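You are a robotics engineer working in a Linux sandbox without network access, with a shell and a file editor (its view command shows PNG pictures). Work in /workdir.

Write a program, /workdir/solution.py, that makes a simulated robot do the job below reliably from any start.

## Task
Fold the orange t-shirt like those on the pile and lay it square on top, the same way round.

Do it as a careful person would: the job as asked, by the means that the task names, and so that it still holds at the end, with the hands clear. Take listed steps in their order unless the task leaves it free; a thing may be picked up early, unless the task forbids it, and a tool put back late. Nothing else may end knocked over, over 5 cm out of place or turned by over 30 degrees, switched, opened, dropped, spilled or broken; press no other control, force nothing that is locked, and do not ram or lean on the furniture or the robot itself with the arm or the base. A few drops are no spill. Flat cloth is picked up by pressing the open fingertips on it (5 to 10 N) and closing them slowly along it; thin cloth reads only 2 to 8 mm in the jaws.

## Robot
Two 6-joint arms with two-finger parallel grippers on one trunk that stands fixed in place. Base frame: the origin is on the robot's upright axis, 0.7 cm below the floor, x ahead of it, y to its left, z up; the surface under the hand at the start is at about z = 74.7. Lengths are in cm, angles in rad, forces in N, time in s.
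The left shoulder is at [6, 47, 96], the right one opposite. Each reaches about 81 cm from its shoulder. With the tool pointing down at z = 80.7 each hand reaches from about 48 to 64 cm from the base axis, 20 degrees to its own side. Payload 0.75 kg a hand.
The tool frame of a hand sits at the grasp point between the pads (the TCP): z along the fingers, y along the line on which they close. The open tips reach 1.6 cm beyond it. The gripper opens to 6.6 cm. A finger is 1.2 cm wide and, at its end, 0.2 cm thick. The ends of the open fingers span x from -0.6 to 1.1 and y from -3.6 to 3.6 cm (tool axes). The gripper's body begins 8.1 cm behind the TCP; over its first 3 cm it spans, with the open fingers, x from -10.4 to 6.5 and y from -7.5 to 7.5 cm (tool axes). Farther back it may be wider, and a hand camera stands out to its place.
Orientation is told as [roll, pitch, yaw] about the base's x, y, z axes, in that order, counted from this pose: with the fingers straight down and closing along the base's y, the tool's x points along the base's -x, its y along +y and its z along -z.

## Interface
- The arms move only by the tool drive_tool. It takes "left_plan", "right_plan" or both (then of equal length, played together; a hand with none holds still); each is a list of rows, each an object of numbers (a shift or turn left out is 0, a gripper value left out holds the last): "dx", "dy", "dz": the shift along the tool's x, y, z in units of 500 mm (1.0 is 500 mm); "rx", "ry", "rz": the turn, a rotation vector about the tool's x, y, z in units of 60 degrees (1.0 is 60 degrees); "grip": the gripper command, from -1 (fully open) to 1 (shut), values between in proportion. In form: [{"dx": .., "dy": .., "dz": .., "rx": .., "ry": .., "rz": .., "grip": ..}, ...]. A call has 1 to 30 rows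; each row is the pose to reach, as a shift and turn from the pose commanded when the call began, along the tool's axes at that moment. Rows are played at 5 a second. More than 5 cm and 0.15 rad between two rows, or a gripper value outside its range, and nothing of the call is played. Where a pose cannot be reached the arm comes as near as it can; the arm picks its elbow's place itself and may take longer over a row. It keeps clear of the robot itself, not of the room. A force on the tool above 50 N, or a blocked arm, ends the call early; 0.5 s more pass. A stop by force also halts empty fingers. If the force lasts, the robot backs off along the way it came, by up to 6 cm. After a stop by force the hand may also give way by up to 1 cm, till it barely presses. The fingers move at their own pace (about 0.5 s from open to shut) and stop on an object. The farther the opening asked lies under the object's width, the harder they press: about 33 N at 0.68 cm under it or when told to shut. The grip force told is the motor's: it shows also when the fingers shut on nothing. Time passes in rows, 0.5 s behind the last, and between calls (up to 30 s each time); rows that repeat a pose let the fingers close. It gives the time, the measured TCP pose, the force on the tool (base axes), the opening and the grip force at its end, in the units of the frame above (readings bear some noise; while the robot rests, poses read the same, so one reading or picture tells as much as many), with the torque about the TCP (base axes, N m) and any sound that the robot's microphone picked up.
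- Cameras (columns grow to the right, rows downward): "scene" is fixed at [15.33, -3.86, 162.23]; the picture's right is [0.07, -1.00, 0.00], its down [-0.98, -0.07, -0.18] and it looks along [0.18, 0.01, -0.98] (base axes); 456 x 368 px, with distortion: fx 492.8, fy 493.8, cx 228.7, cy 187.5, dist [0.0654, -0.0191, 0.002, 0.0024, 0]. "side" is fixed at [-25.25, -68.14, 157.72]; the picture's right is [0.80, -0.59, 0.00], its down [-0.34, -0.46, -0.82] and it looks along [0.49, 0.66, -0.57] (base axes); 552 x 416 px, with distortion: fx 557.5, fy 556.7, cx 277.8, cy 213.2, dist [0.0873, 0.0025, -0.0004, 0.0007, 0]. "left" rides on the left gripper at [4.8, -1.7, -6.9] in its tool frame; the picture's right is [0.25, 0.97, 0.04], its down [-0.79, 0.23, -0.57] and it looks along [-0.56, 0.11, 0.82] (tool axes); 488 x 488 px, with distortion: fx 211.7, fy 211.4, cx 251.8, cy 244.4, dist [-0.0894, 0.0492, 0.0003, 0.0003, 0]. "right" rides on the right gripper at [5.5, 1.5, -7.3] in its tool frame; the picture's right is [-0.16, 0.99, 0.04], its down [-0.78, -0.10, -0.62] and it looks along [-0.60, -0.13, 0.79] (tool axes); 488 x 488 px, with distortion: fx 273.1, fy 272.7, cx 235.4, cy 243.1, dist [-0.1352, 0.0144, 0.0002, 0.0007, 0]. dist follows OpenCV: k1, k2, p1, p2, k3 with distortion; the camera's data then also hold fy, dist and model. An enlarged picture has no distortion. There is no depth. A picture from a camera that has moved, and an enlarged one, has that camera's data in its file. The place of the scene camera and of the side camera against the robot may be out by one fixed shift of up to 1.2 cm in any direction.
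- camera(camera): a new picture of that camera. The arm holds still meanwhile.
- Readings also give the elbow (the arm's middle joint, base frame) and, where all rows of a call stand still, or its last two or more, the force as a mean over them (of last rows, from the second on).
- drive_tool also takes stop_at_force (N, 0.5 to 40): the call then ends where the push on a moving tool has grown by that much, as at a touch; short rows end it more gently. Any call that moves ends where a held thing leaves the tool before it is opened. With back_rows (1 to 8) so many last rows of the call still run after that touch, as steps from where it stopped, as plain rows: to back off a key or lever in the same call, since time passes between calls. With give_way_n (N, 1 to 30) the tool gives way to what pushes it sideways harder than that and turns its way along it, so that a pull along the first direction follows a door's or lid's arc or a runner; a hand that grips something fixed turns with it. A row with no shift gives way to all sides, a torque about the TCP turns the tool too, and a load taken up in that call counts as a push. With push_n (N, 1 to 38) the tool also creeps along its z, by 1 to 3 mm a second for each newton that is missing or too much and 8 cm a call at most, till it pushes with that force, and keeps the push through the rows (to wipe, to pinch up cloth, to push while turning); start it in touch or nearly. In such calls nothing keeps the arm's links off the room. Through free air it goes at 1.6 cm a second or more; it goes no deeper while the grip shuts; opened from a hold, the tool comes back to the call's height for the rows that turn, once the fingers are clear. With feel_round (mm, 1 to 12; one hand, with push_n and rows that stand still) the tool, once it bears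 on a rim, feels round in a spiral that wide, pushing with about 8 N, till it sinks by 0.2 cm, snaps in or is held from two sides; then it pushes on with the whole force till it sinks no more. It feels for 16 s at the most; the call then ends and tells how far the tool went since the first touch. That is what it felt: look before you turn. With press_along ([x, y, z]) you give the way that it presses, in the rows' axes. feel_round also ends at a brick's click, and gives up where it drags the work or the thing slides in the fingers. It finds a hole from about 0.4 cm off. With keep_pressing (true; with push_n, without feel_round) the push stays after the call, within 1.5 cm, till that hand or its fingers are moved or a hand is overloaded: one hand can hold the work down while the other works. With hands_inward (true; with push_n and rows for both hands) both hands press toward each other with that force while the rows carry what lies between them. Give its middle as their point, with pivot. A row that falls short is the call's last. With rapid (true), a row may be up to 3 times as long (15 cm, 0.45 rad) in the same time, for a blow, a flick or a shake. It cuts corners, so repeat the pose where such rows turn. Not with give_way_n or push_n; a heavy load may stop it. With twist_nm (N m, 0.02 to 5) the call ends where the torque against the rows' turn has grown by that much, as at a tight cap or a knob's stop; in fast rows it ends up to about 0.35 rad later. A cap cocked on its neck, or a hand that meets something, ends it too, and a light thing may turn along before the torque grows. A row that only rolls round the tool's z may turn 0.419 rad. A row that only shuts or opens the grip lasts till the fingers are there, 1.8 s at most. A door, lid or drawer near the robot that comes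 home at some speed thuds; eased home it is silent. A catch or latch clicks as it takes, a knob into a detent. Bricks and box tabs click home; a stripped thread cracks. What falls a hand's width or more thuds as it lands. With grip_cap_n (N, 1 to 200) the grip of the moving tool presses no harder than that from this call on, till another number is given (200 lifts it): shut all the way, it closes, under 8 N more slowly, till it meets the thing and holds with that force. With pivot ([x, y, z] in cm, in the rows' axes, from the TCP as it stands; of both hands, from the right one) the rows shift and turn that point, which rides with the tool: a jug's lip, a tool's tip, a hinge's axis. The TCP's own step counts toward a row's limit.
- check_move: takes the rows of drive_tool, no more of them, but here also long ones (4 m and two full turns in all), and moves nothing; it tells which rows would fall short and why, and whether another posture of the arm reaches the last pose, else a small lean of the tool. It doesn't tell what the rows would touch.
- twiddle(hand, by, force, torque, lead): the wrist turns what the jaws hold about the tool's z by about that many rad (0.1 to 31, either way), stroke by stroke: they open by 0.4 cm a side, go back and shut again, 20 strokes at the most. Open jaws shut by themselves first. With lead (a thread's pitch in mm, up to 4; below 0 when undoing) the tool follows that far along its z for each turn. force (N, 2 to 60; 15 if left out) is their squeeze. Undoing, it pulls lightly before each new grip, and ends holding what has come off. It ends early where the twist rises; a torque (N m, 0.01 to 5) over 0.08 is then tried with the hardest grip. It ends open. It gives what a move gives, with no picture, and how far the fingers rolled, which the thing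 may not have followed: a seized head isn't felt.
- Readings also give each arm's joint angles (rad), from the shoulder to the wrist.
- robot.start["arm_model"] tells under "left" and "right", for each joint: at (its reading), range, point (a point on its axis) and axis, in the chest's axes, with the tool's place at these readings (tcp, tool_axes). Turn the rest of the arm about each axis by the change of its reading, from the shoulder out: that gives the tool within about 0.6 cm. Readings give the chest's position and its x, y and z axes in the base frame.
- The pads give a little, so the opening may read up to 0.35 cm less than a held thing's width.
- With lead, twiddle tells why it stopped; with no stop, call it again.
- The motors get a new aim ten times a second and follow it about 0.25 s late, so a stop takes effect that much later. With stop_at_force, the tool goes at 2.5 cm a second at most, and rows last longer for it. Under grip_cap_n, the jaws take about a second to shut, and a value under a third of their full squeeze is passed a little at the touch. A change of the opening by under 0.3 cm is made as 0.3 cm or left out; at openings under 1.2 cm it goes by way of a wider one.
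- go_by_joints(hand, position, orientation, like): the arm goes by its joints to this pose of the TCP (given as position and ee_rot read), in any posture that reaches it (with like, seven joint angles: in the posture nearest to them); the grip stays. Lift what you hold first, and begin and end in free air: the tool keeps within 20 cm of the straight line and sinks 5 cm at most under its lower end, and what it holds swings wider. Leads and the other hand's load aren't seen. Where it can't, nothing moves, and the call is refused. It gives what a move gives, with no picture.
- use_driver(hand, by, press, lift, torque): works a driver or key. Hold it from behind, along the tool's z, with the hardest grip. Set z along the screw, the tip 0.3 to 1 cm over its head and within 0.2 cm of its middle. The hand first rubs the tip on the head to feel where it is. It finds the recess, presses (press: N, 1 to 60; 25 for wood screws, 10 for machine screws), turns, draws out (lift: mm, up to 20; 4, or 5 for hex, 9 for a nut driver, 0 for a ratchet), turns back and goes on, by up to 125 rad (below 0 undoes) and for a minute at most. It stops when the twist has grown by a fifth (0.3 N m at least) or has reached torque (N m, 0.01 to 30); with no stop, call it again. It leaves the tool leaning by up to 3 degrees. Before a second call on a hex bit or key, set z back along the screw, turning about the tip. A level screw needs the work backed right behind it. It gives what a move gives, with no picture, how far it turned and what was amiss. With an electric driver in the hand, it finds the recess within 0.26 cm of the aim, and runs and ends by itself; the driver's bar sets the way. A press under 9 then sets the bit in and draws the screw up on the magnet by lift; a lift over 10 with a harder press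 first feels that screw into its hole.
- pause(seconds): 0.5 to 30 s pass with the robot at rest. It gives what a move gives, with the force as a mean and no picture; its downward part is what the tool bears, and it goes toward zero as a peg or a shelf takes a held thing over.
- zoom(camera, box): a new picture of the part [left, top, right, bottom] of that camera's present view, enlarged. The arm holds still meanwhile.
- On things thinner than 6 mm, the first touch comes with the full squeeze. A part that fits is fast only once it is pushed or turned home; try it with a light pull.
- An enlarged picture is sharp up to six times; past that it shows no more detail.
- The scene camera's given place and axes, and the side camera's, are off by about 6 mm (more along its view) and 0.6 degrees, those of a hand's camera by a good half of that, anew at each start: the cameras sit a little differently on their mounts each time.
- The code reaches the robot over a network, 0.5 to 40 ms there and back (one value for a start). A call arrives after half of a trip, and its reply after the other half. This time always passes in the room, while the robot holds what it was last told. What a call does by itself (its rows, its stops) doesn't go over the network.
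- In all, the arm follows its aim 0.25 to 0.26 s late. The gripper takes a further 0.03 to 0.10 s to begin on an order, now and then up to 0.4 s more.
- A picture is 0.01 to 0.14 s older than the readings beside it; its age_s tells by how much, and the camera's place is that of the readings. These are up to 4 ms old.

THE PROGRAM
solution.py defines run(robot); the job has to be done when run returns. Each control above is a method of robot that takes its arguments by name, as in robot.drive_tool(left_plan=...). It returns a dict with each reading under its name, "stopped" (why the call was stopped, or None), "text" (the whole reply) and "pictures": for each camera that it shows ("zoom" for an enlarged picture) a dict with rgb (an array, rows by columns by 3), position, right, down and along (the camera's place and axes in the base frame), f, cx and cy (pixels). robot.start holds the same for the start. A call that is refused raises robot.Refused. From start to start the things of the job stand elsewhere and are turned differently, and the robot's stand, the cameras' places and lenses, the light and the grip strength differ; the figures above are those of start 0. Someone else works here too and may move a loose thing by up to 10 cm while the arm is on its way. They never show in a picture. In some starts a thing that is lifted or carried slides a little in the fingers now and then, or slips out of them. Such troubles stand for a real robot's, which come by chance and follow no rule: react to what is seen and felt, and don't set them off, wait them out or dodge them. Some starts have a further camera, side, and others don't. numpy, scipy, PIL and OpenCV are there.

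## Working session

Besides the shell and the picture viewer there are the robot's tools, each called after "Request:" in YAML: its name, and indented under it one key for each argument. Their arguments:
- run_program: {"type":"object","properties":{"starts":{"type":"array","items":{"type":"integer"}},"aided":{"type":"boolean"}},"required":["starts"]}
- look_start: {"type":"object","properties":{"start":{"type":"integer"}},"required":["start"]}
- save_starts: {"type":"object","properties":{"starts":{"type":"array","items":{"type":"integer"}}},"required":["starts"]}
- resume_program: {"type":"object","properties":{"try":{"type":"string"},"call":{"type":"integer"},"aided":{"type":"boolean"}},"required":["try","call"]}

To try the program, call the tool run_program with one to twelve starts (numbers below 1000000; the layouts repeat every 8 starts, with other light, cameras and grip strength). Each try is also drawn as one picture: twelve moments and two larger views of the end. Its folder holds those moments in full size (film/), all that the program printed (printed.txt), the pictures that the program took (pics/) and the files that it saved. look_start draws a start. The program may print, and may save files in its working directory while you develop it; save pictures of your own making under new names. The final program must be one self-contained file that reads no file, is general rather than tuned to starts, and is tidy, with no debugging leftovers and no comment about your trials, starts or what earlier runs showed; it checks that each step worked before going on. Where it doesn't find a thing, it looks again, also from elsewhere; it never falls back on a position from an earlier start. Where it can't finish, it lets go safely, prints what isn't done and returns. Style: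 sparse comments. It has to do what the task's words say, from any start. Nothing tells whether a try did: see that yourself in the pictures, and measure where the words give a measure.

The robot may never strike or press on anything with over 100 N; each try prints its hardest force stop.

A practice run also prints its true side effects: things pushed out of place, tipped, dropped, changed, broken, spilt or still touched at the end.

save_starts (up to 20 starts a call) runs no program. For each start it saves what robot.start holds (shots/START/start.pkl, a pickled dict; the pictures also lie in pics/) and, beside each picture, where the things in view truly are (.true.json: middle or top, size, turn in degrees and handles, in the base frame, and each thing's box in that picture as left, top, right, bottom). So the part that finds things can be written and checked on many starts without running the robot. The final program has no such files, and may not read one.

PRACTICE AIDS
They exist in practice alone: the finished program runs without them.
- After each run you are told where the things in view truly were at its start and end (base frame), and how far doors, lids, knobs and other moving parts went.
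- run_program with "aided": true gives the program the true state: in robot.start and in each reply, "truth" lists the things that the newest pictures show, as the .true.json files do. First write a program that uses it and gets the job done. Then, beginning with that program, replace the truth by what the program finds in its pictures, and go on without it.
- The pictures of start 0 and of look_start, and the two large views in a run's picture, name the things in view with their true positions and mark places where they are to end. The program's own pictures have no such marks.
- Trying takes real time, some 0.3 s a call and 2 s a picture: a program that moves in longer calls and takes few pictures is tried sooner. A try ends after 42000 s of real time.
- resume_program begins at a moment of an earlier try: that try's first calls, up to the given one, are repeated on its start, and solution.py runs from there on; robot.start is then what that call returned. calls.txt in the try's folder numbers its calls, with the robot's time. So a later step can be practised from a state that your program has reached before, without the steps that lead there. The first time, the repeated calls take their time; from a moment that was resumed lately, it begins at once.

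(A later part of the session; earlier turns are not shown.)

View /workdir/m.png

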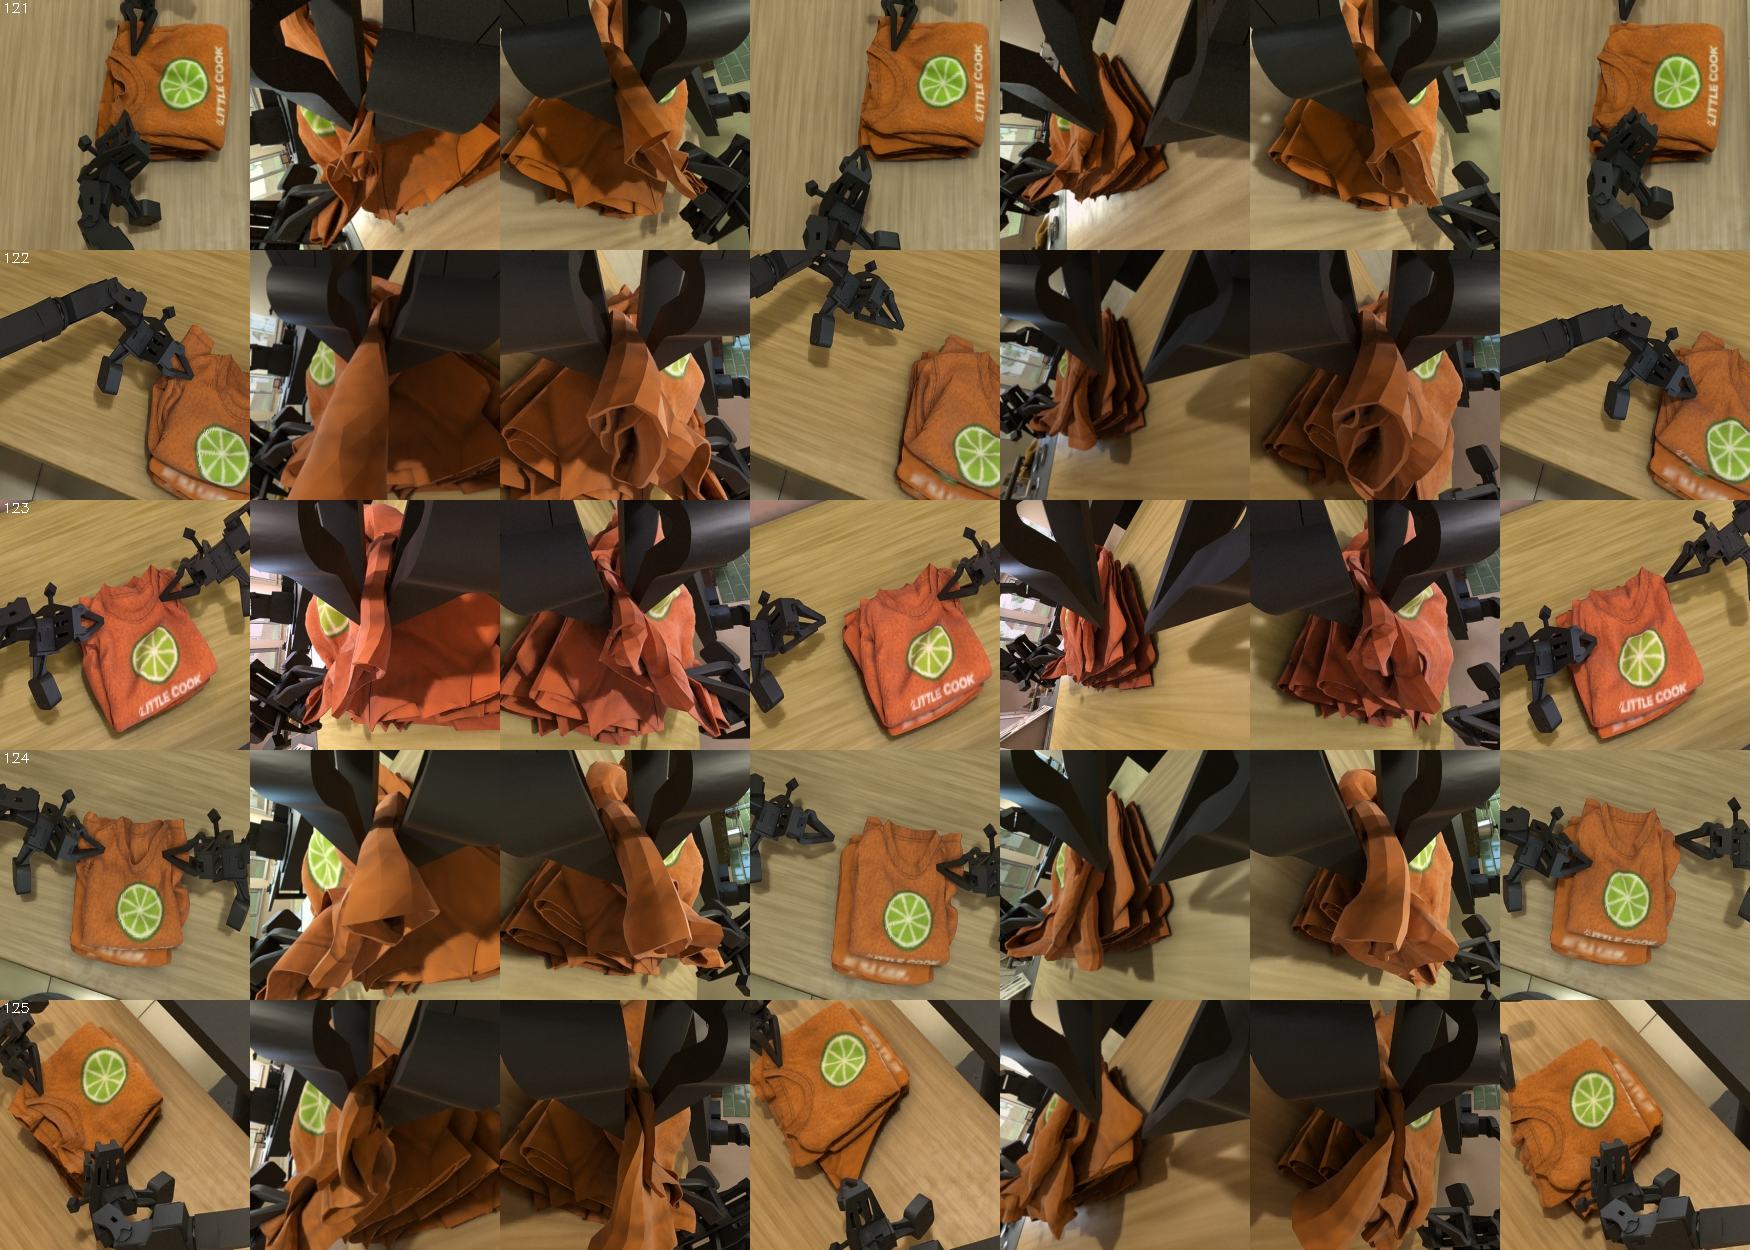

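```bash
cd /workdir/dev; for s in 121 122 123 124 125 126 127 128 129 130; do echo == $s; grep -E "^strip|^drawn|^packet|^held|^span|^half|^over" ../runs/053_start$s/log.txt | awk '/^strip/{p=1} /^half/{print} p' | cut -c1-330; grep -E "^LOOK.*packet" ../runs/053_start$s/log.txt | cut -c1-170; done; python3 pk.py 053 220
```

```text
== 121
half [[10.1, 10.0, 9.7, 9.5, 9.6, 9.7, 9.6], [8.3, 7.9, 7.5, 7.1, 6.9, 7.0, 6.9]] 8.972206668204583
strip [73.26  2.99] 4.58367660178489 widths [16.1 17.3 18.3 19.  19.5 19.7 19.5 19.  18.5 17.5 16.7 16.7 16.5] middles [-0.45 -0.55 -0.65 -0.6  -0.35 -0.25 -0.05  0.2   0.25  0.35  0.25  0.25  0.05] hems [-47.1 -47.2]
drawn 9.066985223159076 true [ 7.91 -0.13] seen -7.916985223159067 short 1.1500000000000092 moves [-0.45 -0.4  -0.35 -0.3  -0.3  -0.25]
over [[-0.1, 0.0, 19.8], [-0.0, 0.1, 20.0]]
over [[-0.2, -0.0, 8.9], [-0.2, -0.1, 8.9]]
over [[-0.3, -0.2, 3.3], [-0.2, -0.0, 3.2]]
packet [54.01  1.18] 8.425563245921019 size 22.7 17.9 fill 0.96 [[11.9, 12.3, 11.8, 11.2, 11.2, 11.8, 11.6, 10.8], [-10.7, -10.7, -10.8, -10.8, -10.9, -10.9, -10.8, -10.7]] [[9.8, 9.8, 9.1, 8.9, 8.8, 8.7, 8.6, 8.4], [-9.6, -9.5, -9.2, -9.1, -8.8, -8.4, -8.4, -8.1]] ([[41.9, 9.2, 77.4], [44.8, -9.5, 76.2], [67.7, -3.9, 74.9], [63
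packet [49.23 16.96] -68.2634136472244 size 24.1 18.1 fill 0.94 [[9.6, 13.7, 12.8, 12.2, 12.0, 11.9, 12.1, 11.2], [-9.9, -10.5, -10.9, -11.2, -11.4, -11.8, -12.0, -12.4]] [[9.0, 9.0, 9.1, 9.1, 9.3, 9.3, 9.4, 9.4], [-10.3, -10.0, -9.4, -8.9, -8.6, -8.4, -8.1, -7.7]] ([[36.6, 22.4, 76.8], [47.9, 1.9, 75.0], [60.1, 9.4, 77.3], [54.
packet [41.01 22.02] -178.16346563882175 size 23.5 18.2 fill 0.97 [[12.2, 11.9, 11.7, 11.9, 12.1, 12.8, 12.1, 10.6], [-11.4, -11.1, -11.3, -11.3, -11.1, -11.2, -11.2, -11.3]] [[9.6, 9.4, 9.3, 9.2, 8.9, 9.0, 8.8, 8.5], [-9.6, -9.5, -9.3, -9.1, -9.0, -8.8, -8.7, -8.8]] ([[30.2, 14.6, 77.2], [51.9, 12.2, 77.1], [51.5, 31.1, 76.4], 
held 6.5000000000000036 [ 8.5  -8.77]
span 10.666666666666666 9.334331023513112
LOOK 17 packet area 391 [[65.7, 1.1, 76.0], [62.6, 2.2, 75.1], [57.6, 2.2, 75.8], [56.5, -1.1, 76.0]] [65.8, 1.3, 74.9] 0.24 real 4736
LOOK 18 packet area 412 [[52.2, 5.8, 75.6], [52.3, 9.0, 75.1], [51.2, 13.5, 76.0], [47.7, 13.7, 76.3]] [52.5, 5.2, 74.9] 0.24 real 5077
LOOK 19 packet area 413 [[30.0, 23.7, 75.6], [33.0, 22.2, 75.2], [37.5, 21.3, 75.8], [39.0, 24.4, 76.2]] [29.5, 23.6, 74.9] 0.24 real 5293
== 122
half [[8.7, 8.2, 8.2, 8.2, 8.3, 8.2, 8.0], [8.8, 8.7, 8.6, 9.1, 9.9, 10.3, 10.2]] 9.03218293685196
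strip [76.86  3.06] 1.68986323308012 widths [20.7 21.3 21.2 20.9 20.3 20.1 19.2 18.3 17.1 16.9 17.9 18.3 17.6] middles [-0.05  0.05  0.    0.05  0.05  0.25  0.1   0.15  0.05  0.15 -0.25 -0.55 -0.3 ] hems [-47.46 -48.36]
drawn 10.966192977655872 true [10.2 -0. ] seen -10.01619297765586 short 0.9500000000000117 moves [-0.15]
over [[-0.2, -0.0, 19.7], [0.0, 0.0, 20.5]]
over [[-0.1, 0.1, 8.8], [-0.4, -0.1, 9.0]]
over [[-0.2, -0.2, 3.4], [-0.0, 0.1, 3.4]]
packet [56.43  2.1 ] 3.0506379965158343 size 23.0 19.8 fill 0.98 [[11.4, 11.1, 11.4, 11.1, 10.6, 10.7, 11.1, 11.9], [-11.3, -11.4, -11.5, -11.6, -11.8, -11.8, -11.7, -11.6]] [[9.7, 9.8, 10.0, 9.9, 10.0, 9.9, 9.7, 9.9], [-9.5, -9.6, -9.7, -9.8, -9.9, -10.4, -10.1, -10.2]] ([[44.8, 11.8, 76.4], [46.1, -7.8, 75.4], [68.1, -7.0, 74.
packet [55.58 21.98] -88.35786203359827 size 23.5 20.8 fill 0.98 [[11.4, 11.3, 11.7, 11.4, 11.4, 11.4, 11.7, 11.7], [-11.4, -11.6, -11.7, -12.0, -12.1, -12.1, -11.9, -11.8]] [[10.4, 10.5, 10.3, 10.4, 10.2, 10.3, 10.3, 10.8], [-10.1, -10.0, -10.1, -10.1, -10.2, -11.1, -11.0, -10.6]] ([[44.0, 32.1, 75.4], [44.8, 10.0, 74.8], [64.6
packet [41.45 24.34] 178.7722332961483 size 23.9 20.2 fill 0.97 [[12.1, 11.1, 11.7, 11.6, 11.8, 11.7, 11.9, 12.1], [-11.6, -11.8, -12.2, -12.1, -12.1, -12.0, -11.8, -11.8]] [[10.1, 10.2, 10.2, 10.2, 10.1, 10.0, 9.8, 10.0], [-10.0, -10.1, -10.1, -10.2, -10.2, -10.2, -9.9, -10.1]] ([[29.3, 34.5, 74.5], [29.2, 14.8, 76.0], [51.4, 1
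held 6.799999999999995 [ 10.03 -10.  ]
span 13.433333333333335 11.614430379933443
LOOK 16 packet area 444 [[68.1, -3.7, 75.2], [67.0, 8.6, 75.2], [56.9, -0.8, 75.5], [48.9, -4.0, 75.9]] [66.9, 5.5, 73.9] 0.26 real 4350
LOOK 17 packet area 480 [[47.9, 10.0, 75.2], [60.4, 11.1, 75.1], [50.9, 21.1, 75.3], [47.9, 29.2, 75.7]] [57.2, 11.0, 74.0] 0.26 real 4628
LOOK 18 packet area 468 [[29.1, 31.1, 74.9], [29.2, 18.9, 74.8], [40.1, 27.5, 75.4], [48.3, 30.0, 75.8]] [29.3, 22.0, 73.9] 0.26 real 4880
== 123
half [[9.1, 9.1, 9.0, 8.9, 8.8, 8.6, 8.4], [10.1, 9.8, 9.6, 9.3, 9.0, 8.6, 8.3]] 9.285763267122514
strip [74.22  0.1 ] -0.3862753353357828 widths [17.8 18.5 18.9 18.9 19.3 19.7 19.7 19.1 19.  18.9 18.2 17.4 16.7] middles [ 0.2   0.35  0.15  0.15  0.15  0.25  0.05 -0.25 -0.2  -0.15 -0.1   0.    0.05] hems [-47.46 -48.1 ]
drawn 7.5521071206530515 true [8.1  0.45] seen -7.902107120653053 short -0.3500000000000014 moves [-0.45 -0.4  -0.4  -0.5  -0.55]
over [[-0.2, 0.1, 19.8], [-0.3, -0.0, 20.3]]
over [[-0.0, 0.0, 8.8], [-0.1, 0.0, 9.2]]
over [[-0.6, -0.1, 3.3], [-0.0, 0.2, 3.6]]
packet [53.79 -0.58] 0.22760801659009705 size 23.0 19.4 fill 0.95 [[10.6, 12.2, 11.7, 11.2, 11.2, 11.3, 11.8, 12.2], [-10.8, -10.9, -11.0, -11.1, -11.1, -11.0, -10.9, -10.6]] [[10.6, 10.0, 9.7, 9.5, 9.3, 9.5, 9.5, 9.7], [-9.8, -9.8, -10.1, -10.0, -9.8, -9.6, -9.2, -8.8]] ([[43.8, 10.2, 75.1], [43.2, -10.4, 76.0], [64.8, -8.9, 76
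packet [54.25 21.86] -85.22705693877626 size 24.0 20.1 fill 0.95 [[12.3, 12.6, 12.1, 12.2, 12.2, 12.5, 12.8, 11.0], [-11.5, -11.7, -11.6, -11.4, -11.3, -11.3, -11.3, -11.2]] [[10.5, 10.0, 10.0, 10.1, 10.2, 10.1, 10.0, 9.8], [-10.4, -10.4, -10.5, -10.3, -10.0, -9.7, -9.2, -9.4]] ([[42.7, 31.5, 75.9], [46.0, 9.9, 77.3], [60.9, 9.1
packet [40.2  24.31] -176.3218155830441 size 24.1 19.9 fill 0.96 [[11.4, 12.7, 12.7, 12.3, 12.2, 12.4, 12.5, 12.9], [-11.4, -11.5, -11.6, -11.2, -11.3, -11.4, -11.5, -11.3]] [[10.9, 10.2, 10.2, 10.2, 9.9, 9.7, 9.4, 9.7], [-10.4, -10.5, -10.3, -10.1, -10.0, -9.7, -9.3, -8.9]] ([[28.4, 31.5, 76.8], [27.6, 16.2, 74.4], [50.7, 13.8,
held 6.799999999999997 [ 9.57 -8.8 ]
span 11.766666666666671 10.294263977030386
LOOK 16 packet area 423 [[62.7, -2.2, 74.5], [64.2, 3.7, 74.3], [56.4, 0.8, 74.9], [57.1, -0.7, 74.7]] [65.3, 0.5, 74.2] 0.25 real 4795
LOOK 17 packet area 459 [[51.9, 12.1, 74.5], [57.7, 11.9, 74.3], [54.7, 18.9, 75.0], [53.2, 18.1, 74.8]] [54.8, 9.7, 74.2] 0.25 real 5109
LOOK 18 packet area 458 [[30.6, 25.4, 74.4], [30.4, 19.6, 74.3], [37.6, 22.2, 74.6], [36.5, 23.8, 74.7]] [28.2, 22.3, 74.2] 0.25 real 5331
== 124
half [[8.1, 8.0, 7.8, 7.5, 7.5, 7.3, 7.1], [9.6, 9.3, 9.3, 9.1, 9.0, 9.1, 9.0]] 9.13777673163234
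strip [76.97 -0.7 ] -0.7461325202113988 widths [18.7 18.9 19.1 19.3 19.2 18.9 18.1 17.9 17.3 16.8 16.5 16.3 15.8] middles [-0.25 -0.35 -0.35 -0.05  0.    0.05 -0.15  0.05  0.15  0.1   0.05 -0.05 -0.2 ] hems [-47.96 -48.6 ]
drawn 9.958862296049258 true [8.8  0.31] seen -8.80886229604926 short 1.1499999999999986 moves [ 0.2   0.1   0.05  0.   -0.1  -0.1   0.  ]
over [[-0.0, -0.0, 20.0], [-0.1, 0.0, 20.5]]
over [[-0.1, -0.2, 8.9], [-0.1, -0.0, 9.1]]
over [[-0.3, -0.2, 3.4], [-0.3, 0.1, 3.5]]
packet [56.69  0.17] -4.183879290996367 size 23.5 18.9 fill 0.97 [[12.2, 11.8, 11.6, 11.2, 11.0, 11.1, 11.5, 11.8], [-11.6, -11.7, -11.8, -11.8, -11.7, -11.7, -11.6, -11.5]] [[9.5, 9.3, 9.2, 9.3, 9.5, 9.6, 9.7, 9.7], [-9.2, -9.2, -9.3, -9.6, -9.7, -9.7, -9.6, -9.5]] ([[44.9, 9.5, 75.9], [44.1, -8.3, 75.6], [66.8, -9.2, 76.6], [6
packet [56.12 22.94] -92.18440159393624 size 24.3 19.6 fill 0.96 [[11.5, 12.4, 12.2, 12.1, 12.2, 12.4, 12.3, 11.1], [-11.6, -11.8, -12.1, -12.0, -11.9, -11.9, -11.8, -11.7]] [[9.7, 9.7, 9.7, 9.8, 9.9, 10.0, 10.0, 9.7], [-9.5, -9.7, -9.8, -9.9, -9.8, -9.8, -9.9, -10.0]] ([[46.0, 34.6, 75.5], [45.3, 12.1, 75.0], [63.0, 11.6, 77.2]
packet [42.81 24.16] -179.6777112402389 size 24.4 19.0 fill 0.96 [[11.8, 11.8, 12.8, 12.6, 12.3, 12.3, 12.4, 11.8], [-11.6, -11.8, -12.0, -12.0, -11.9, -12.1, -11.9, -11.8]] [[9.6, 9.8, 9.8, 9.5, 9.5, 9.3, 9.3, 9.2], [-9.6, -9.3, -9.5, -9.6, -9.7, -9.6, -9.2, -9.0]] ([[30.2, 32.0, 74.7], [31.1, 15.1, 76.5], [53.4, 15.9, 76.0], [
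held 7.0000000000000036 [ 9.23 -8.93]
span 11.566666666666672 9.839974039681104
LOOK 12 packet area 430 [[64.6, -7.3, 76.3], [65.7, 4.2, 76.4], [46.0, 1.2, 75.4], [49.9, -0.9, 77.3]] [67.2, 0.5, 74.1] 0.25 real 2976
LOOK 13 packet area 457 [[47.0, 14.2, 76.3], [58.5, 12.8, 76.3], [55.5, 32.5, 75.0], [53.4, 29.1, 76.6]] [54.9, 11.1, 74.1] 0.25 real 3304
LOOK 14 packet area 443 [[32.5, 30.7, 76.2], [32.2, 19.9, 75.4], [51.6, 24.0, 75.0], [47.9, 25.9, 76.7]] [30.1, 22.7, 74.1] 0.25 real 3537
== 125
half [[9.4, 9.2, 9.3, 9.2, 9.1, 9.1, 9.1], [10.3, 10.1, 10.2, 10.3, 10.4, 10.6, 10.6]] 9.058393373018319
strip [73.57  1.5 ] -0.6841384806711828 widths [18.8 19.5 19.9 20.1 20.1 19.9 19.9 19.7 19.5 19.5 19.6 19.7 19.7] middles [ 0.5   0.45  0.25  0.15  0.25 -0.05  0.05 -0.05  0.05 -0.05 -0.1  -0.15 -0.25] hems [-49.2 -48.8]
drawn 6.943981366890963 true [8.19 0.5 ] seen -8.99398136689096 short 0 moves [-1.05 -1.2  -1.55]
over [[-0.1, -0.0, 20.8], [-0.0, 0.0, 20.5]]
over [[-0.3, -0.1, 9.3], [-0.2, 0.0, 9.1]]
over [[-0.2, 0.2, 3.2], [-0.4, -0.1, 3.2]]
packet [55.08  0.69] -0.19303179913050938 size 24.4 20.0 fill 0.94 [[11.5, 11.8, 11.5, 11.5, 12.0, 12.7, 12.9, 11.8], [-11.6, -11.8, -11.7, -11.6, -11.8, -11.6, -11.6, -11.7]] [[9.8, 9.8, 9.8, 9.9, 10.0, 10.1, 10.1, 10.3], [-9.9, -9.9, -9.9, -10.0, -10.1, -10.0, -10.0, -10.2]] ([[43.2, 10.7, 74.7], [43.5, -9.6, 75.3], [66.1, -8.
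packet [52.87 23.89] -94.74224889362742 size 24.8 20.5 fill 0.94 [[11.9, 12.2, 12.1, 12.1, 12.4, 12.9, 13.1, 12.7], [-11.8, -12.1, -12.0, -12.0, -12.0, -11.9, -11.7, -11.6]] [[10.3, 10.1, 10.1, 10.2, 10.2, 10.3, 10.3, 10.4], [-10.4, -10.2, -10.3, -10.2, -10.4, -10.2, -10.3, -10.1]] ([[42.7, 12.4, 75.0], [58.9, 10.4, 75.1], [62.7
packet [39.65 23.9 ] 179.0331337207167 size 25.0 20.1 fill 0.96 [[12.2, 12.3, 12.4, 12.2, 12.4, 12.9, 13.1, 12.7], [-12.2, -12.3, -12.4, -12.3, -12.1, -11.9, -11.7, -11.4]] [[9.7, 9.8, 10.0, 9.8, 9.9, 10.3, 10.3, 10.5], [-10.6, -10.2, -9.9, -9.9, -10.2, -9.9, -9.8, -9.8]] ([[27.5, 32.3, 74.7], [26.7, 16.4, 75.0], [50.9, 14.1, 74
held 6.999999999999998 [10.2 -9.8]
span 13.4 11.82807343723735
LOOK 17 packet area 457 [[66.1, -3.2, 74.5], [67.0, 3.1, 74.1], [51.1, -0.8, 74.7], [48.3, -3.3, 76.8]] [64.2, 1.3, 74.0] 0.27 real 4478
LOOK 18 packet area 481 [[47.8, 12.2, 74.4], [54.3, 10.9, 74.0], [51.0, 27.0, 74.7], [48.7, 30.0, 76.2]] [52.5, 13.7, 74.1] 0.27 real 4832
LOOK 19 packet area 479 [[27.7, 27.2, 74.4], [26.6, 21.0, 74.0], [42.7, 25.3, 74.7], [45.6, 27.8, 76.2]] [29.5, 22.9, 74.1] 0.26 real 5041
== 126
half [[9.5, 9.1, 9.2, 9.5, 9.5, 9.5, 9.5], [8.9, 8.7, 8.6, 8.5, 8.6, 8.7, 8.7]] 8.893893068146028
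strip [72.91  2.29] 4.515084181440442 widths [17.6 18.2 18.7 18.8 18.8 18.8 19.  18.8 18.2 17.9 18.  18.3 18.3] middles [ 0.1   0.   -0.05  0.   -0.1  -0.1   0.    0.    0.1  -0.05  0.2   0.05  0.05] hems [-46.7  -48.02]
drawn 8.055123752703523 true [7.87 0.58] seen -7.805123752703514 short 0.2500000000000089 moves [-0.5  -0.5  -0.6  -0.6  -0.6  -0.55 -0.5 ]
over [[-0.0, -0.0, 19.1], [-0.0, -0.1, 20.3]]
over [[-0.1, 0.2, 8.7], [-0.2, -0.1, 9.0]]
over [[-0.3, -0.0, 3.2], [-0.3, 0.1, 3.3]]
packet [53.18  0.63] 1.947005492550515 size 23.4 19.4 fill 0.95 [[12.1, 12.4, 12.3, 11.1, 11.0, 11.3, 11.7, 11.5], [-10.9, -11.0, -11.0, -11.2, -11.3, -11.2, -11.2, -11.1]] [[10.3, 10.1, 10.0, 9.7, 9.7, 9.6, 9.1, 9.0], [-10.2, -10.0, -9.9, -9.8, -9.5, -9.5, -9.6, -9.5]] ([[43.2, -10.1, 74.8], [65.2, -7.3, 76.5], [63.5, 10.3, 74.
packet [52.12 21.63] -87.21706213793603 size 23.7 20.7 fill 0.96 [[12.0, 12.5, 12.1, 12.0, 12.0, 12.1, 12.2, 11.5], [-11.1, -11.3, -11.3, -11.4, -11.6, -11.6, -11.7, -11.6]] [[10.7, 10.5, 10.6, 10.5, 10.4, 10.3, 10.0, 10.0], [-10.3, -10.2, -10.2, -10.2, -10.3, -10.4, -10.5, -10.3]] ([[45.3, 8.9, 74.5], [61.5, 11.1, 74.6], [60.8,
packet [39.23 23.03] -178.9257041341297 size 23.9 19.5 fill 0.97 [[12.2, 12.3, 12.0, 11.9, 11.8, 12.0, 12.4, 11.8], [-11.6, -11.6, -11.6, -11.5, -11.4, -11.7, -11.4, -11.6]] [[9.8, 9.7, 10.0, 10.0, 9.4, 9.7, 9.7, 9.4], [-10.2, -10.0, -9.9, -9.7, -9.5, -9.6, -9.6, -9.7]] ([[28.7, 14.0, 74.5], [50.4, 13.6, 75.1], [49.9, 33.5, 75.0
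held 6.700000000000001 [ 9.4  -9.63]
span 12.433333333333339 10.37760335164124
LOOK 14 packet area 430 [[64.8, -1.6, 74.3], [62.9, 2.7, 74.0], [55.0, 6.5, 74.6], [47.9, 0.2, 76.2]] [64.4, 2.0, 73.5] 0.25 real 3908
LOOK 15 packet area 470 [[49.1, 9.8, 74.1], [54.3, 12.2, 74.3], [57.5, 19.6, 74.6], [51.4, 26.8, 75.9]] [53.1, 9.9, 73.5] 0.25 real 4262
LOOK 16 packet area 451 [[28.1, 26.4, 74.2], [30.2, 21.4, 74.3], [37.4, 17.6, 74.3], [44.9, 23.4, 75.9]] [27.9, 22.5, 73.5] 0.26 real 4478
== 127
half [[9.2, 9.0, 8.9, 8.8, 8.8, 8.6, 8.3], [9.3, 9.3, 9.2, 9.1, 9.1, 9.1, 9.5]] 9.024657534228753
strip [74.97 -0.15] -0.13511841364457117 widths [18.9 19.1 19.3 19.1 18.9 18.9 18.9 18.7 18.3 17.9 17.9 17.8 17.6] middles [-0.05 -0.15 -0.25 -0.15 -0.05 -0.05 -0.05  0.15  0.15  0.15  0.15 -0.1  -0.3 ] hems [-48.5 -48.5]
drawn 8.052866461546362 true [7.8  0.02] seen -7.80286646154636 short 0.2500000000000018 moves [-0.85]
over [[-0.1, 0.1, 20.4], [-0.1, 0.1, 20.5]]
over [[-0.2, -0.2, 9.1], [-0.2, -0.0, 9.1]]
over [[-0.1, -0.2, 3.3], [-0.2, 0.3, 3.8]]
packet [57.08 -0.29] 2.2283324912700624 size 23.7 19.2 fill 0.96 [[12.1, 11.8, 12.2, 11.5, 11.1, 11.9, 11.9, 12.1], [-11.4, -11.4, -11.5, -11.7, -11.7, -11.7, -11.9, -11.8]] [[9.7, 9.6, 9.6, 9.7, 9.6, 9.6, 9.7, 9.4], [-9.4, -9.3, -9.3, -9.3, -9.4, -10.5, -10.1, -8.9]] ([[44.7, 8.8, 75.8], [45.4, -9.8, 75.2], [68.7, -8.1, 73.6], 
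packet [54.36 22.46] -89.43727359406793 size 24.5 20.5 fill 0.95 [[12.8, 12.6, 12.1, 11.8, 11.8, 11.8, 12.2, 12.5], [-11.5, -11.8, -11.9, -11.9, -11.9, -12.1, -12.1, -12.2]] [[10.3, 10.3, 10.4, 10.4, 10.2, 10.2, 10.2, 10.1], [-10.0, -10.1, -10.1, -9.9, -9.9, -10.6, -11.1, -9.8]] ([[43.9, 33.2, 75.2], [45.5, 10.0, 73.8], [62.2, 1
packet [41.59 23.23] 175.55446139313673 size 24.4 19.5 fill 0.96 [[12.5, 12.5, 12.2, 11.8, 11.9, 11.9, 12.3, 12.5], [-11.7, -11.9, -12.0, -11.9, -11.8, -11.8, -11.9, -11.9]] [[9.9, 9.8, 9.8, 9.7, 9.6, 9.8, 9.5, 9.6], [-9.7, -9.7, -9.6, -9.4, -9.9, -10.5, -10.1, -9.0]] ([[27.8, 15.5, 74.6], [51.2, 12.5, 75.9], [52.7, 31.2, 75.1],
held 6.9999999999999964 [ 9.67 -8.87]
span 11.933333333333335 10.540981695847512
LOOK 14 packet area 438 [[68.4, -2.7, 73.6], [66.9, 2.9, 74.1], [50.6, -2.3, 74.8], [53.8, -1.9, 76.6]] [66.5, 0.6, 73.4] 0.26 real 3955
LOOK 15 packet area 478 [[50.8, 10.2, 73.6], [56.5, 11.6, 74.1], [51.4, 28.0, 74.7], [52.0, 24.9, 76.1]] [54.2, 11.9, 73.4] 0.25 real 4288
LOOK 16 packet area 454 [[29.3, 26.6, 73.7], [30.0, 21.2, 73.9], [46.7, 24.3, 74.7], [43.5, 24.0, 76.2]] [30.4, 23.3, 73.3] 0.25 real 4519
== 128
half [[11.1, 10.9, 10.8, 10.6, 10.5, 10.4, 10.2], [9.0, 9.0, 9.0, 9.1, 9.2, 9.4, 9.5]] 8.90526012655484
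strip [73.21  4.15] 2.6023650952534947 widths [20.2 20.5 21.1 21.  21.1 20.9 20.9 20.3 20.1 19.9 19.7 19.8 19.6] middles [ 0.1   0.15  0.15  0.1   0.05  0.05  0.05  0.05  0.05 -0.05 -0.05 -0.2  -0.4 ] hems [-47.76 -48.4 ]
drawn 8.585658235797393 true [8.82 0.2 ] seen -8.73565823579739 short -0.1499999999999968 moves [-0.2  -0.   -0.   -0.15 -0.15 -0.2  -0.2 ]
over [[0.0, 0.0, 19.9], [-0.0, 0.1, 20.4]]
over [[-0.4, 0.2, 9.0], [-0.2, -0.1, 9.1]]
over [[-0.1, -0.3, 3.2], [-0.2, 0.1, 3.2]]
packet [53.72  3.  ] 2.561439538458426 size 23.8 20.0 fill 0.96 [[12.3, 12.4, 12.3, 11.5, 10.9, 11.5, 11.5, 12.7], [-11.2, -11.3, -11.4, -11.5, -11.4, -11.5, -11.5, -11.6]] [[10.5, 10.4, 10.1, 10.0, 9.9, 9.8, 9.7, 9.8], [-10.1, -10.0, -9.9, -10.1, -10.1, -10.1, -10.0, -9.8]] ([[41.4, 13.1, 76.6], [43.0, -7.8, 76.5], [65.7, -4.9,
packet [53.64 22.98] -87.76444146006992 size 23.9 21.4 fill 0.96 [[12.2, 12.3, 12.1, 11.9, 11.8, 11.5, 12.2, 12.3], [-11.2, -11.4, -11.6, -11.6, -11.7, -11.7, -11.8, -11.7]] [[11.2, 11.0, 10.8, 10.7, 10.7, 10.5, 10.3, 10.4], [-10.7, -10.6, -10.7, -10.8, -10.9, -10.7, -10.8, -10.7]] ([[41.7, 33.0, 76.6], [44.5, 10.4, 77.2], [61.9
LOOK 18 packet area 457 [[64.4, 1.6, 75.2], [65.0, 9.6, 75.8], [49.4, 1.8, 75.8], [49.5, -0.1, 77.0]] [63.6, 5.0, 74.9] 0.26 real 5094
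LOOK 19 packet area 494 [[51.0, 11.5, 75.2], [59.1, 10.8, 75.8], [51.2, 26.5, 75.8], [49.5, 26.7, 77.0]] [54.3, 12.1, 74.9] 0.26 real 5361
== 129
half [[9.6, 9.4, 9.3, 9.4, 9.4, 9.4, 9.3], [8.5, 8.5, 8.5, 8.5, 8.5, 8.5, 8.5]] 8.997829404283596
strip [72.93 -0.29] -3.6349212188588997 widths [14.9 17.2 18.8 19.3 19.3 19.  18.2 18.3 18.2 17.9 17.9 17.9 17.8] middles [-0.45  0.3   0.6   0.45  0.45  0.2  -0.2  -0.15 -0.2  -0.15 -0.15 -0.15 -0.  ] hems [-46.36 -46.7 ]
drawn 6.502733375944221 true [ 5.41 -0.06] seen -5.252733375944216 short 1.2500000000000044 moves []
over [[0.0, -0.0, 19.5], [-0.1, -0.0, 19.7]]
over [[-0.2, -0.2, 8.7], [-0.1, -0.2, 9.0]]
over [[-0.3, 0.1, 3.3], [-0.2, 0.1, 3.5]]
packet [55.87  0.28] 0.41670890385192255 size 22.7 19.1 fill 0.95 [[10.4, 11.3, 12.3, 12.0, 11.3, 11.3, 11.5, 11.5], [-10.4, -10.6, -10.8, -11.0, -11.2, -11.2, -11.1, -11.0]] [[10.0, 10.2, 10.1, 9.9, 9.7, 9.1, 8.9, 8.9], [-10.0, -9.8, -9.6, -9.6, -9.5, -9.4, -9.4, -9.0]] ([[44.6, 8.2, 77.3], [46.4, -10.3, 76.8], [66.4, -7.3, 76.
packet [53.05 21.84] -90.99756044687955 size 24.6 19.9 fill 0.95 [[11.4, 12.7, 13.8, 13.0, 12.6, 12.3, 12.3, 12.5], [-11.0, -11.2, -11.5, -11.5, -11.7, -11.8, -11.8, -11.8]] [[11.0, 10.9, 10.6, 10.2, 9.9, 9.3, 8.8, 8.8], [-10.5, -10.3, -10.1, -10.0, -10.0, -9.8, -9.7, -9.4]] ([[42.8, 31.2, 77.1], [45.5, 10.5, 76.1], [61.4, 9.7, 
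packet [40.27 21.88] 175.07870179539415 size 24.3 18.8 fill 0.96 [[11.1, 12.1, 13.0, 12.8, 12.5, 12.2, 12.3, 12.5], [-11.6, -11.8, -11.8, -11.6, -11.6, -11.7, -11.9, -11.6]] [[9.6, 10.0, 10.0, 9.5, 9.1, 8.9, 8.8, 8.8], [-9.9, -9.7, -9.6, -9.6, -9.5, -9.3, -9.2, -8.8]] ([[27.9, 14.3, 74.9], [51.1, 12.9, 77.1], [50.9, 31.1, 77.0],
held 6.900000000000002 [ 8.83 -8.77]
packet [40.19 21.7 ] 175.61073403372987 size 24.3 19.2 fill 0.95 [[11.1, 12.0, 13.2, 12.7, 12.3, 12.1, 12.1, 12.2], [-11.4, -11.8, -11.7, -11.6, -11.7, -11.7, -12.0, -11.7]] [[9.7, 10.1, 10.2, 9.9, 9.3, 9.3, 9.1, 9.0], [-9.9, -9.9, -9.7, -9.7, -9.6, -9.4, -9.3, -9.1]] ([[28.2, 14.3, 74.9], [51.2, 12.9, 77.0], [50.8, 31.0, 76.9],
held 5.299999999999999 [ 9.07 -9.23]
packet [40.03 21.55] 175.4419161119503 size 24.3 19.3 fill 0.95 [[11.2, 12.1, 13.3, 12.6, 12.3, 12.0, 12.0, 12.0], [-11.6, -11.8, -11.7, -11.6, -11.7, -11.7, -12.1, -11.7]] [[9.7, 10.1, 10.2, 10.0, 9.7, 9.3, 9.1, 9.1], [-10.0, -9.8, -9.7, -9.7, -9.8, -9.6, -9.4, -9.3]] ([[28.1, 14.3, 74.9], [51.1, 12.8, 77.0], [50.7, 30.8, 76.9]
held 5.699999999999996 [ 9.1  -9.33]
LOOK 19 packet area 413 [[63.9, -0.8, 76.3], [62.1, 2.1, 76.9], [57.6, -2.8, 76.0], [52.2, -0.2, 77.9]] [67.5, 2.7, 74.9] 0.24 real 4953
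LOOK 20 packet area 466 [[52.3, 13.7, 76.3], [54.7, 15.5, 75.9], [49.8, 19.7, 76.0], [52.5, 25.1, 77.3]] [55.5, 9.4, 74.9] 0.25 real 5293
LOOK 21 packet area 437 [[32.7, 22.7, 76.1], [34.1, 20.6, 75.5], [39.1, 24.8, 76.0], [44.1, 21.7, 77.3]] [28.1, 20.2, 74.9] 0.25 real 5478
LOOK 28 packet area 443 [[32.3, 22.4, 75.9], [33.5, 19.7, 75.6], [38.8, 24.8, 76.0], [43.9, 21.5, 77.3]] [28.1, 20.0, 74.9] 0.25 real 5860
LOOK 35 packet area 446 [[32.1, 22.2, 75.6], [33.3, 19.8, 75.5], [38.7, 24.6, 76.0], [43.7, 21.4, 77.3]] [28.0, 20.1, 74.9] 0.25 real 6311
== 130
half [[3.9, 3.7, 2.5, 2.0, 2.6, 3.8, 3.7], [9.6, 9.3, 9.3, 9.1, 9.1, 9.1, 9.5]] 9.02922370706478
```

View /workdir/m.png

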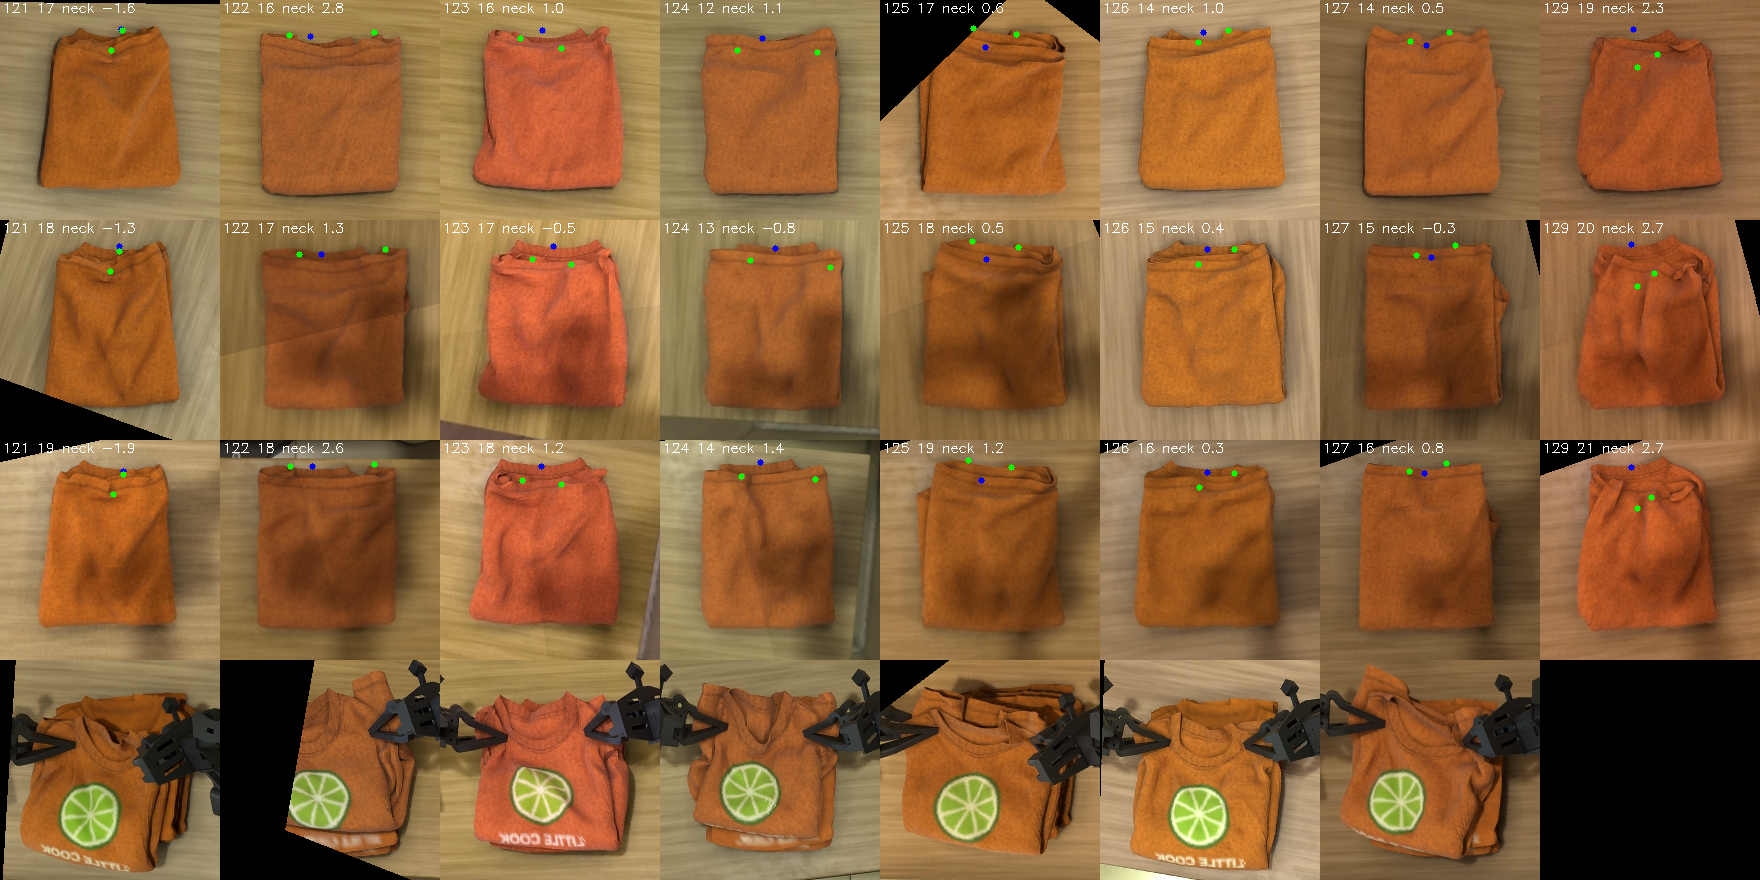

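```bash
cd /workdir/dev; grep -B12 MISSED ../runs/053_start129/log.txt | grep -E "^  [lr] t|tips" | cut -c1-150; for s in 121 122 123 124 125 126 127; do grep -m1 "snap shut" ../runs/053_start$s/log.txt | sed 's/.*\] \[/[/'; done; grep -A14 "^sleeve" ../runs/053_start130/log.txt | cut -c1-170 | head -24; python3 - <<'E'
import glob,cv2,numpy as np
rows=[]
fs=sorted(glob.glob(f'/workdir/runs/053_start129/snap*.jpg'),key=lambda f:int(f.split('snap')[1].split('_')[0]))
L=[f for f in fs if 'slid' in f or 'shut' in f]
for i in range(3): rows.append(np.hstack([cv2.resize(cv2.imread(f),(280,280),interpolation=cv2.INTER_AREA) for f in L[6*i:6*i+6]]))
F=[]
for s in (129,130):
    fs=sorted(glob.glob(f'/workdir/runs/053_start{s}/look*.jpg')); i=[k for k,f in enumerate(fs) if 'half' in f][0]; F+=fs[i-1:i+2]
def crop(f):
    im=cv2.imread(f); h,w=im.shape[:2]; return cv2.resize(im[:, w//2-h//2:w//2+h//2],(280,280),interpolation=cv2.INTER_AREA)
rows.append(np.hstack([crop(f) for f in F]))
cv2.imwrite('/workdir/m.png',np.vstack(rows))
E
```

```text
  l t557.0 (64s) cmd [33.9 26.7 79.4] err [-0.7  0.4 -0.3] F [-6.   8.5  9.9] gap 6.42 {'rapid': True}
  r t557.0 (64s) cmd [32.8 18.7 79.8] err [-0.2 -0.5 -1.3] F [ -4.4 -10.1   7.5] gap 6.58 {'rapid': True}
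tips [([-0.3, 5.0], 0.32, 7.3), ([-0.2, -4.8], -0.3, 4.1)]
  l t558.6 (36s) cmd [34.1 28.9 78.2] err [-0.3  0.1 -0.5] F [ 4.  -1.2  0.5] gap 0.30 
  r t558.6 (36s) cmd [32.6 16.5 78.5] err [-0.4 -0.6 -2.3] F [-1.1  0.6  1. ] gap 0.58 
tips [([0.2, 5.7], 1.37, -2.1), ([-0.3, -5.9], -0.22, -2.4)]
  l t608.5 (79s) cmd [35.2 26.8 79.5] err [-0.7  0.4 -0.3] F [-5.6  9.4 11.1] gap 6.46 {'rapid': True}
  r t608.5 (79s) cmd [34.4 18.4 79.8] err [-0.1 -0.6 -1.3] F [ -5.7 -11.8   7.8] gap 6.58 {'rapid': True}
tips [([-0.5, 5.3], 0.34, 6.4), ([-0.0, -4.9], -0.32, 3.7)]
  l t610.2 (43s) cmd [35.4 29.  78.3] err [-0.5 -0.1 -0.7] F [ 2.6 -1.8 -0.1] gap 0.43 
  r t610.2 (43s) cmd [34.2 16.2 78.5] err [-0.5 -0.6 -2. ] F [-1.2  0.7 -0.6] gap 0.61 
tips [([-0.1, 5.9], 1.24, -4.8), ([-0.3, -5.9], -0.04, -4.7)]
  l t660.9 (75s) cmd [34.6 27.  79.4] err [-0.6  0.4 -0.2] F [-4.6  6.8  8.7] gap 6.45 {'rapid': True}
  r t660.9 (75s) cmd [33.7 17.8 79.8] err [-0.2 -0.6 -1.3] F [ -4.9 -10.    8. ] gap 6.58 {'rapid': True}
tips [([-0.4, 5.5], 0.36, 5.3), ([-0.2, -5.5], -0.29, 3.4)]
  l t662.5 (41s) cmd [34.8 29.2 78.1] err [-0.4 -0.1 -0.6] F [ 3.2 -1.9 -0.1] gap 0.37 
  r t662.5 (41s) cmd [33.5 15.6 78.5] err [-0.4 -0.4 -2. ] F [2.  4.2 0.4] gap 0.62 
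tips [([-0.1, 6.0], 1.18, -3.5), ([-0.3, -6.2], -0.03, -4.2)]
[0.7, 0.57]
[0.59, 0.72]
[0.76, 0.72]
[0.71, 0.84]
[0.59, 0.53]
[0.53, 0.67]
[0.51, 0.65]
sleeve 1 [[-14.   17.3]] 9.02922370706478 [[60.37  1.34]]
pinch left [61.75 17.86] -91 [ -5. -12.   0.]
  l t326.4 (4s) cmd [61.3 22.6 79.7] err [-0.4  0.3 -0.8] F [0.6 0.8 2.4] gap 4.97 
  l t327.1 (6s) cmd [61.7 20.3 77.3] err [-0.9  0.1 -1.3] F [-11.6   6.7   2.5] gap 4.97 
  l t327.8 (15s) cmd [62.2 20.4 77.7] err [-0.9 -0.1 -1.3] F [-11.3   5.6   2.7] gap 4.97 
  l t330.4 (59s) cmd [62.1 17.9 77.5] err [ 0.4  0.6 -1.8] F [-11.2   7.2   9.3] gap 0.33 {'push_n': 6}
  l t332.3 (49s) cmd [60.1  8.9 84.9] err [-0.7  0.5 -3.7] F [-2.5  2.2 -3.2] gap 0.33 
  l t333.2 (22s) cmd [60.9  9.1 87.7] err [-0.9  0.  -4.1] F [ 1.1 -1.  -4.5] gap 0.33 
over [[-0.3, -0.4, 8.4]]
  l t334.7 (34s) cmd [60.6  4.7 83.6] err [-0.3  0.2 -2.3] F [-8.4  9.2  0.9] gap 0.33 
over [[0.6, 0.2, 6.2]]
  l t336.0 (28s) cmd [59.7  1.9 79.3] err [-0.3  0.4 -2.2] F [-2.7  2.1  2.6] gap 0.33 
over [[-0.0, 0.2, 2.0]]
  l t337.7 (40s) cmd [59.7 -2.1 79.9] err [-0.2  0.6 -2.2] F [-6.1  6.7  4. ] gap 2.54 
  l t338.8 (24s) cmd [59.7 -2.1 89.9] err [-0.3  0.5 -4.5] F [ 0.4  0.7 -3.9] gap 2.54 
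--
sleeve -1 [[-16.  -18.7]] 9.02922370706478 [[58.37  1.24]]
pinch right [ 59.36 -18.11] 89 [ 5. -5. -1.]
  r t347.1 (2s) cmd [ 59.1 -22.8  79.8] err [-0.2  0.1 -0.7] F [2.8 0.9 2.9] gap 4.97 
  r t347.9 (5s) cmd [ 59.3 -20.9  77.2] err [-0.7 -0.6 -1.3] F [-12.5  -5.4   2.7] gap 4.97 
  r t348.6 (12s) cmd [ 59.8 -20.2  77.8] err [-0.5 -0.6 -1.3] F [-11.9  -6.6   1.2] gap 4.97 
  r t351.1 (44s) cmd [ 59.8 -17.7  77.6] err [ 0.4 -0.8 -2.1] F [-13.   -8.2   8.1] gap 0.23 {'push_n': 6}
  r t353.2 (46s) cmd [57.8 -7.6 88. ] err [-0.4 -0.5 -4.2] F [-0.3 -1.4 -4.2] gap 0.23 
  r t354.2 (20s) cmd [58.5 -7.9 91.1] err [-0.6 -0.1 -4.4] F [-0.1  0.1 -3.7] gap 0.23 
```

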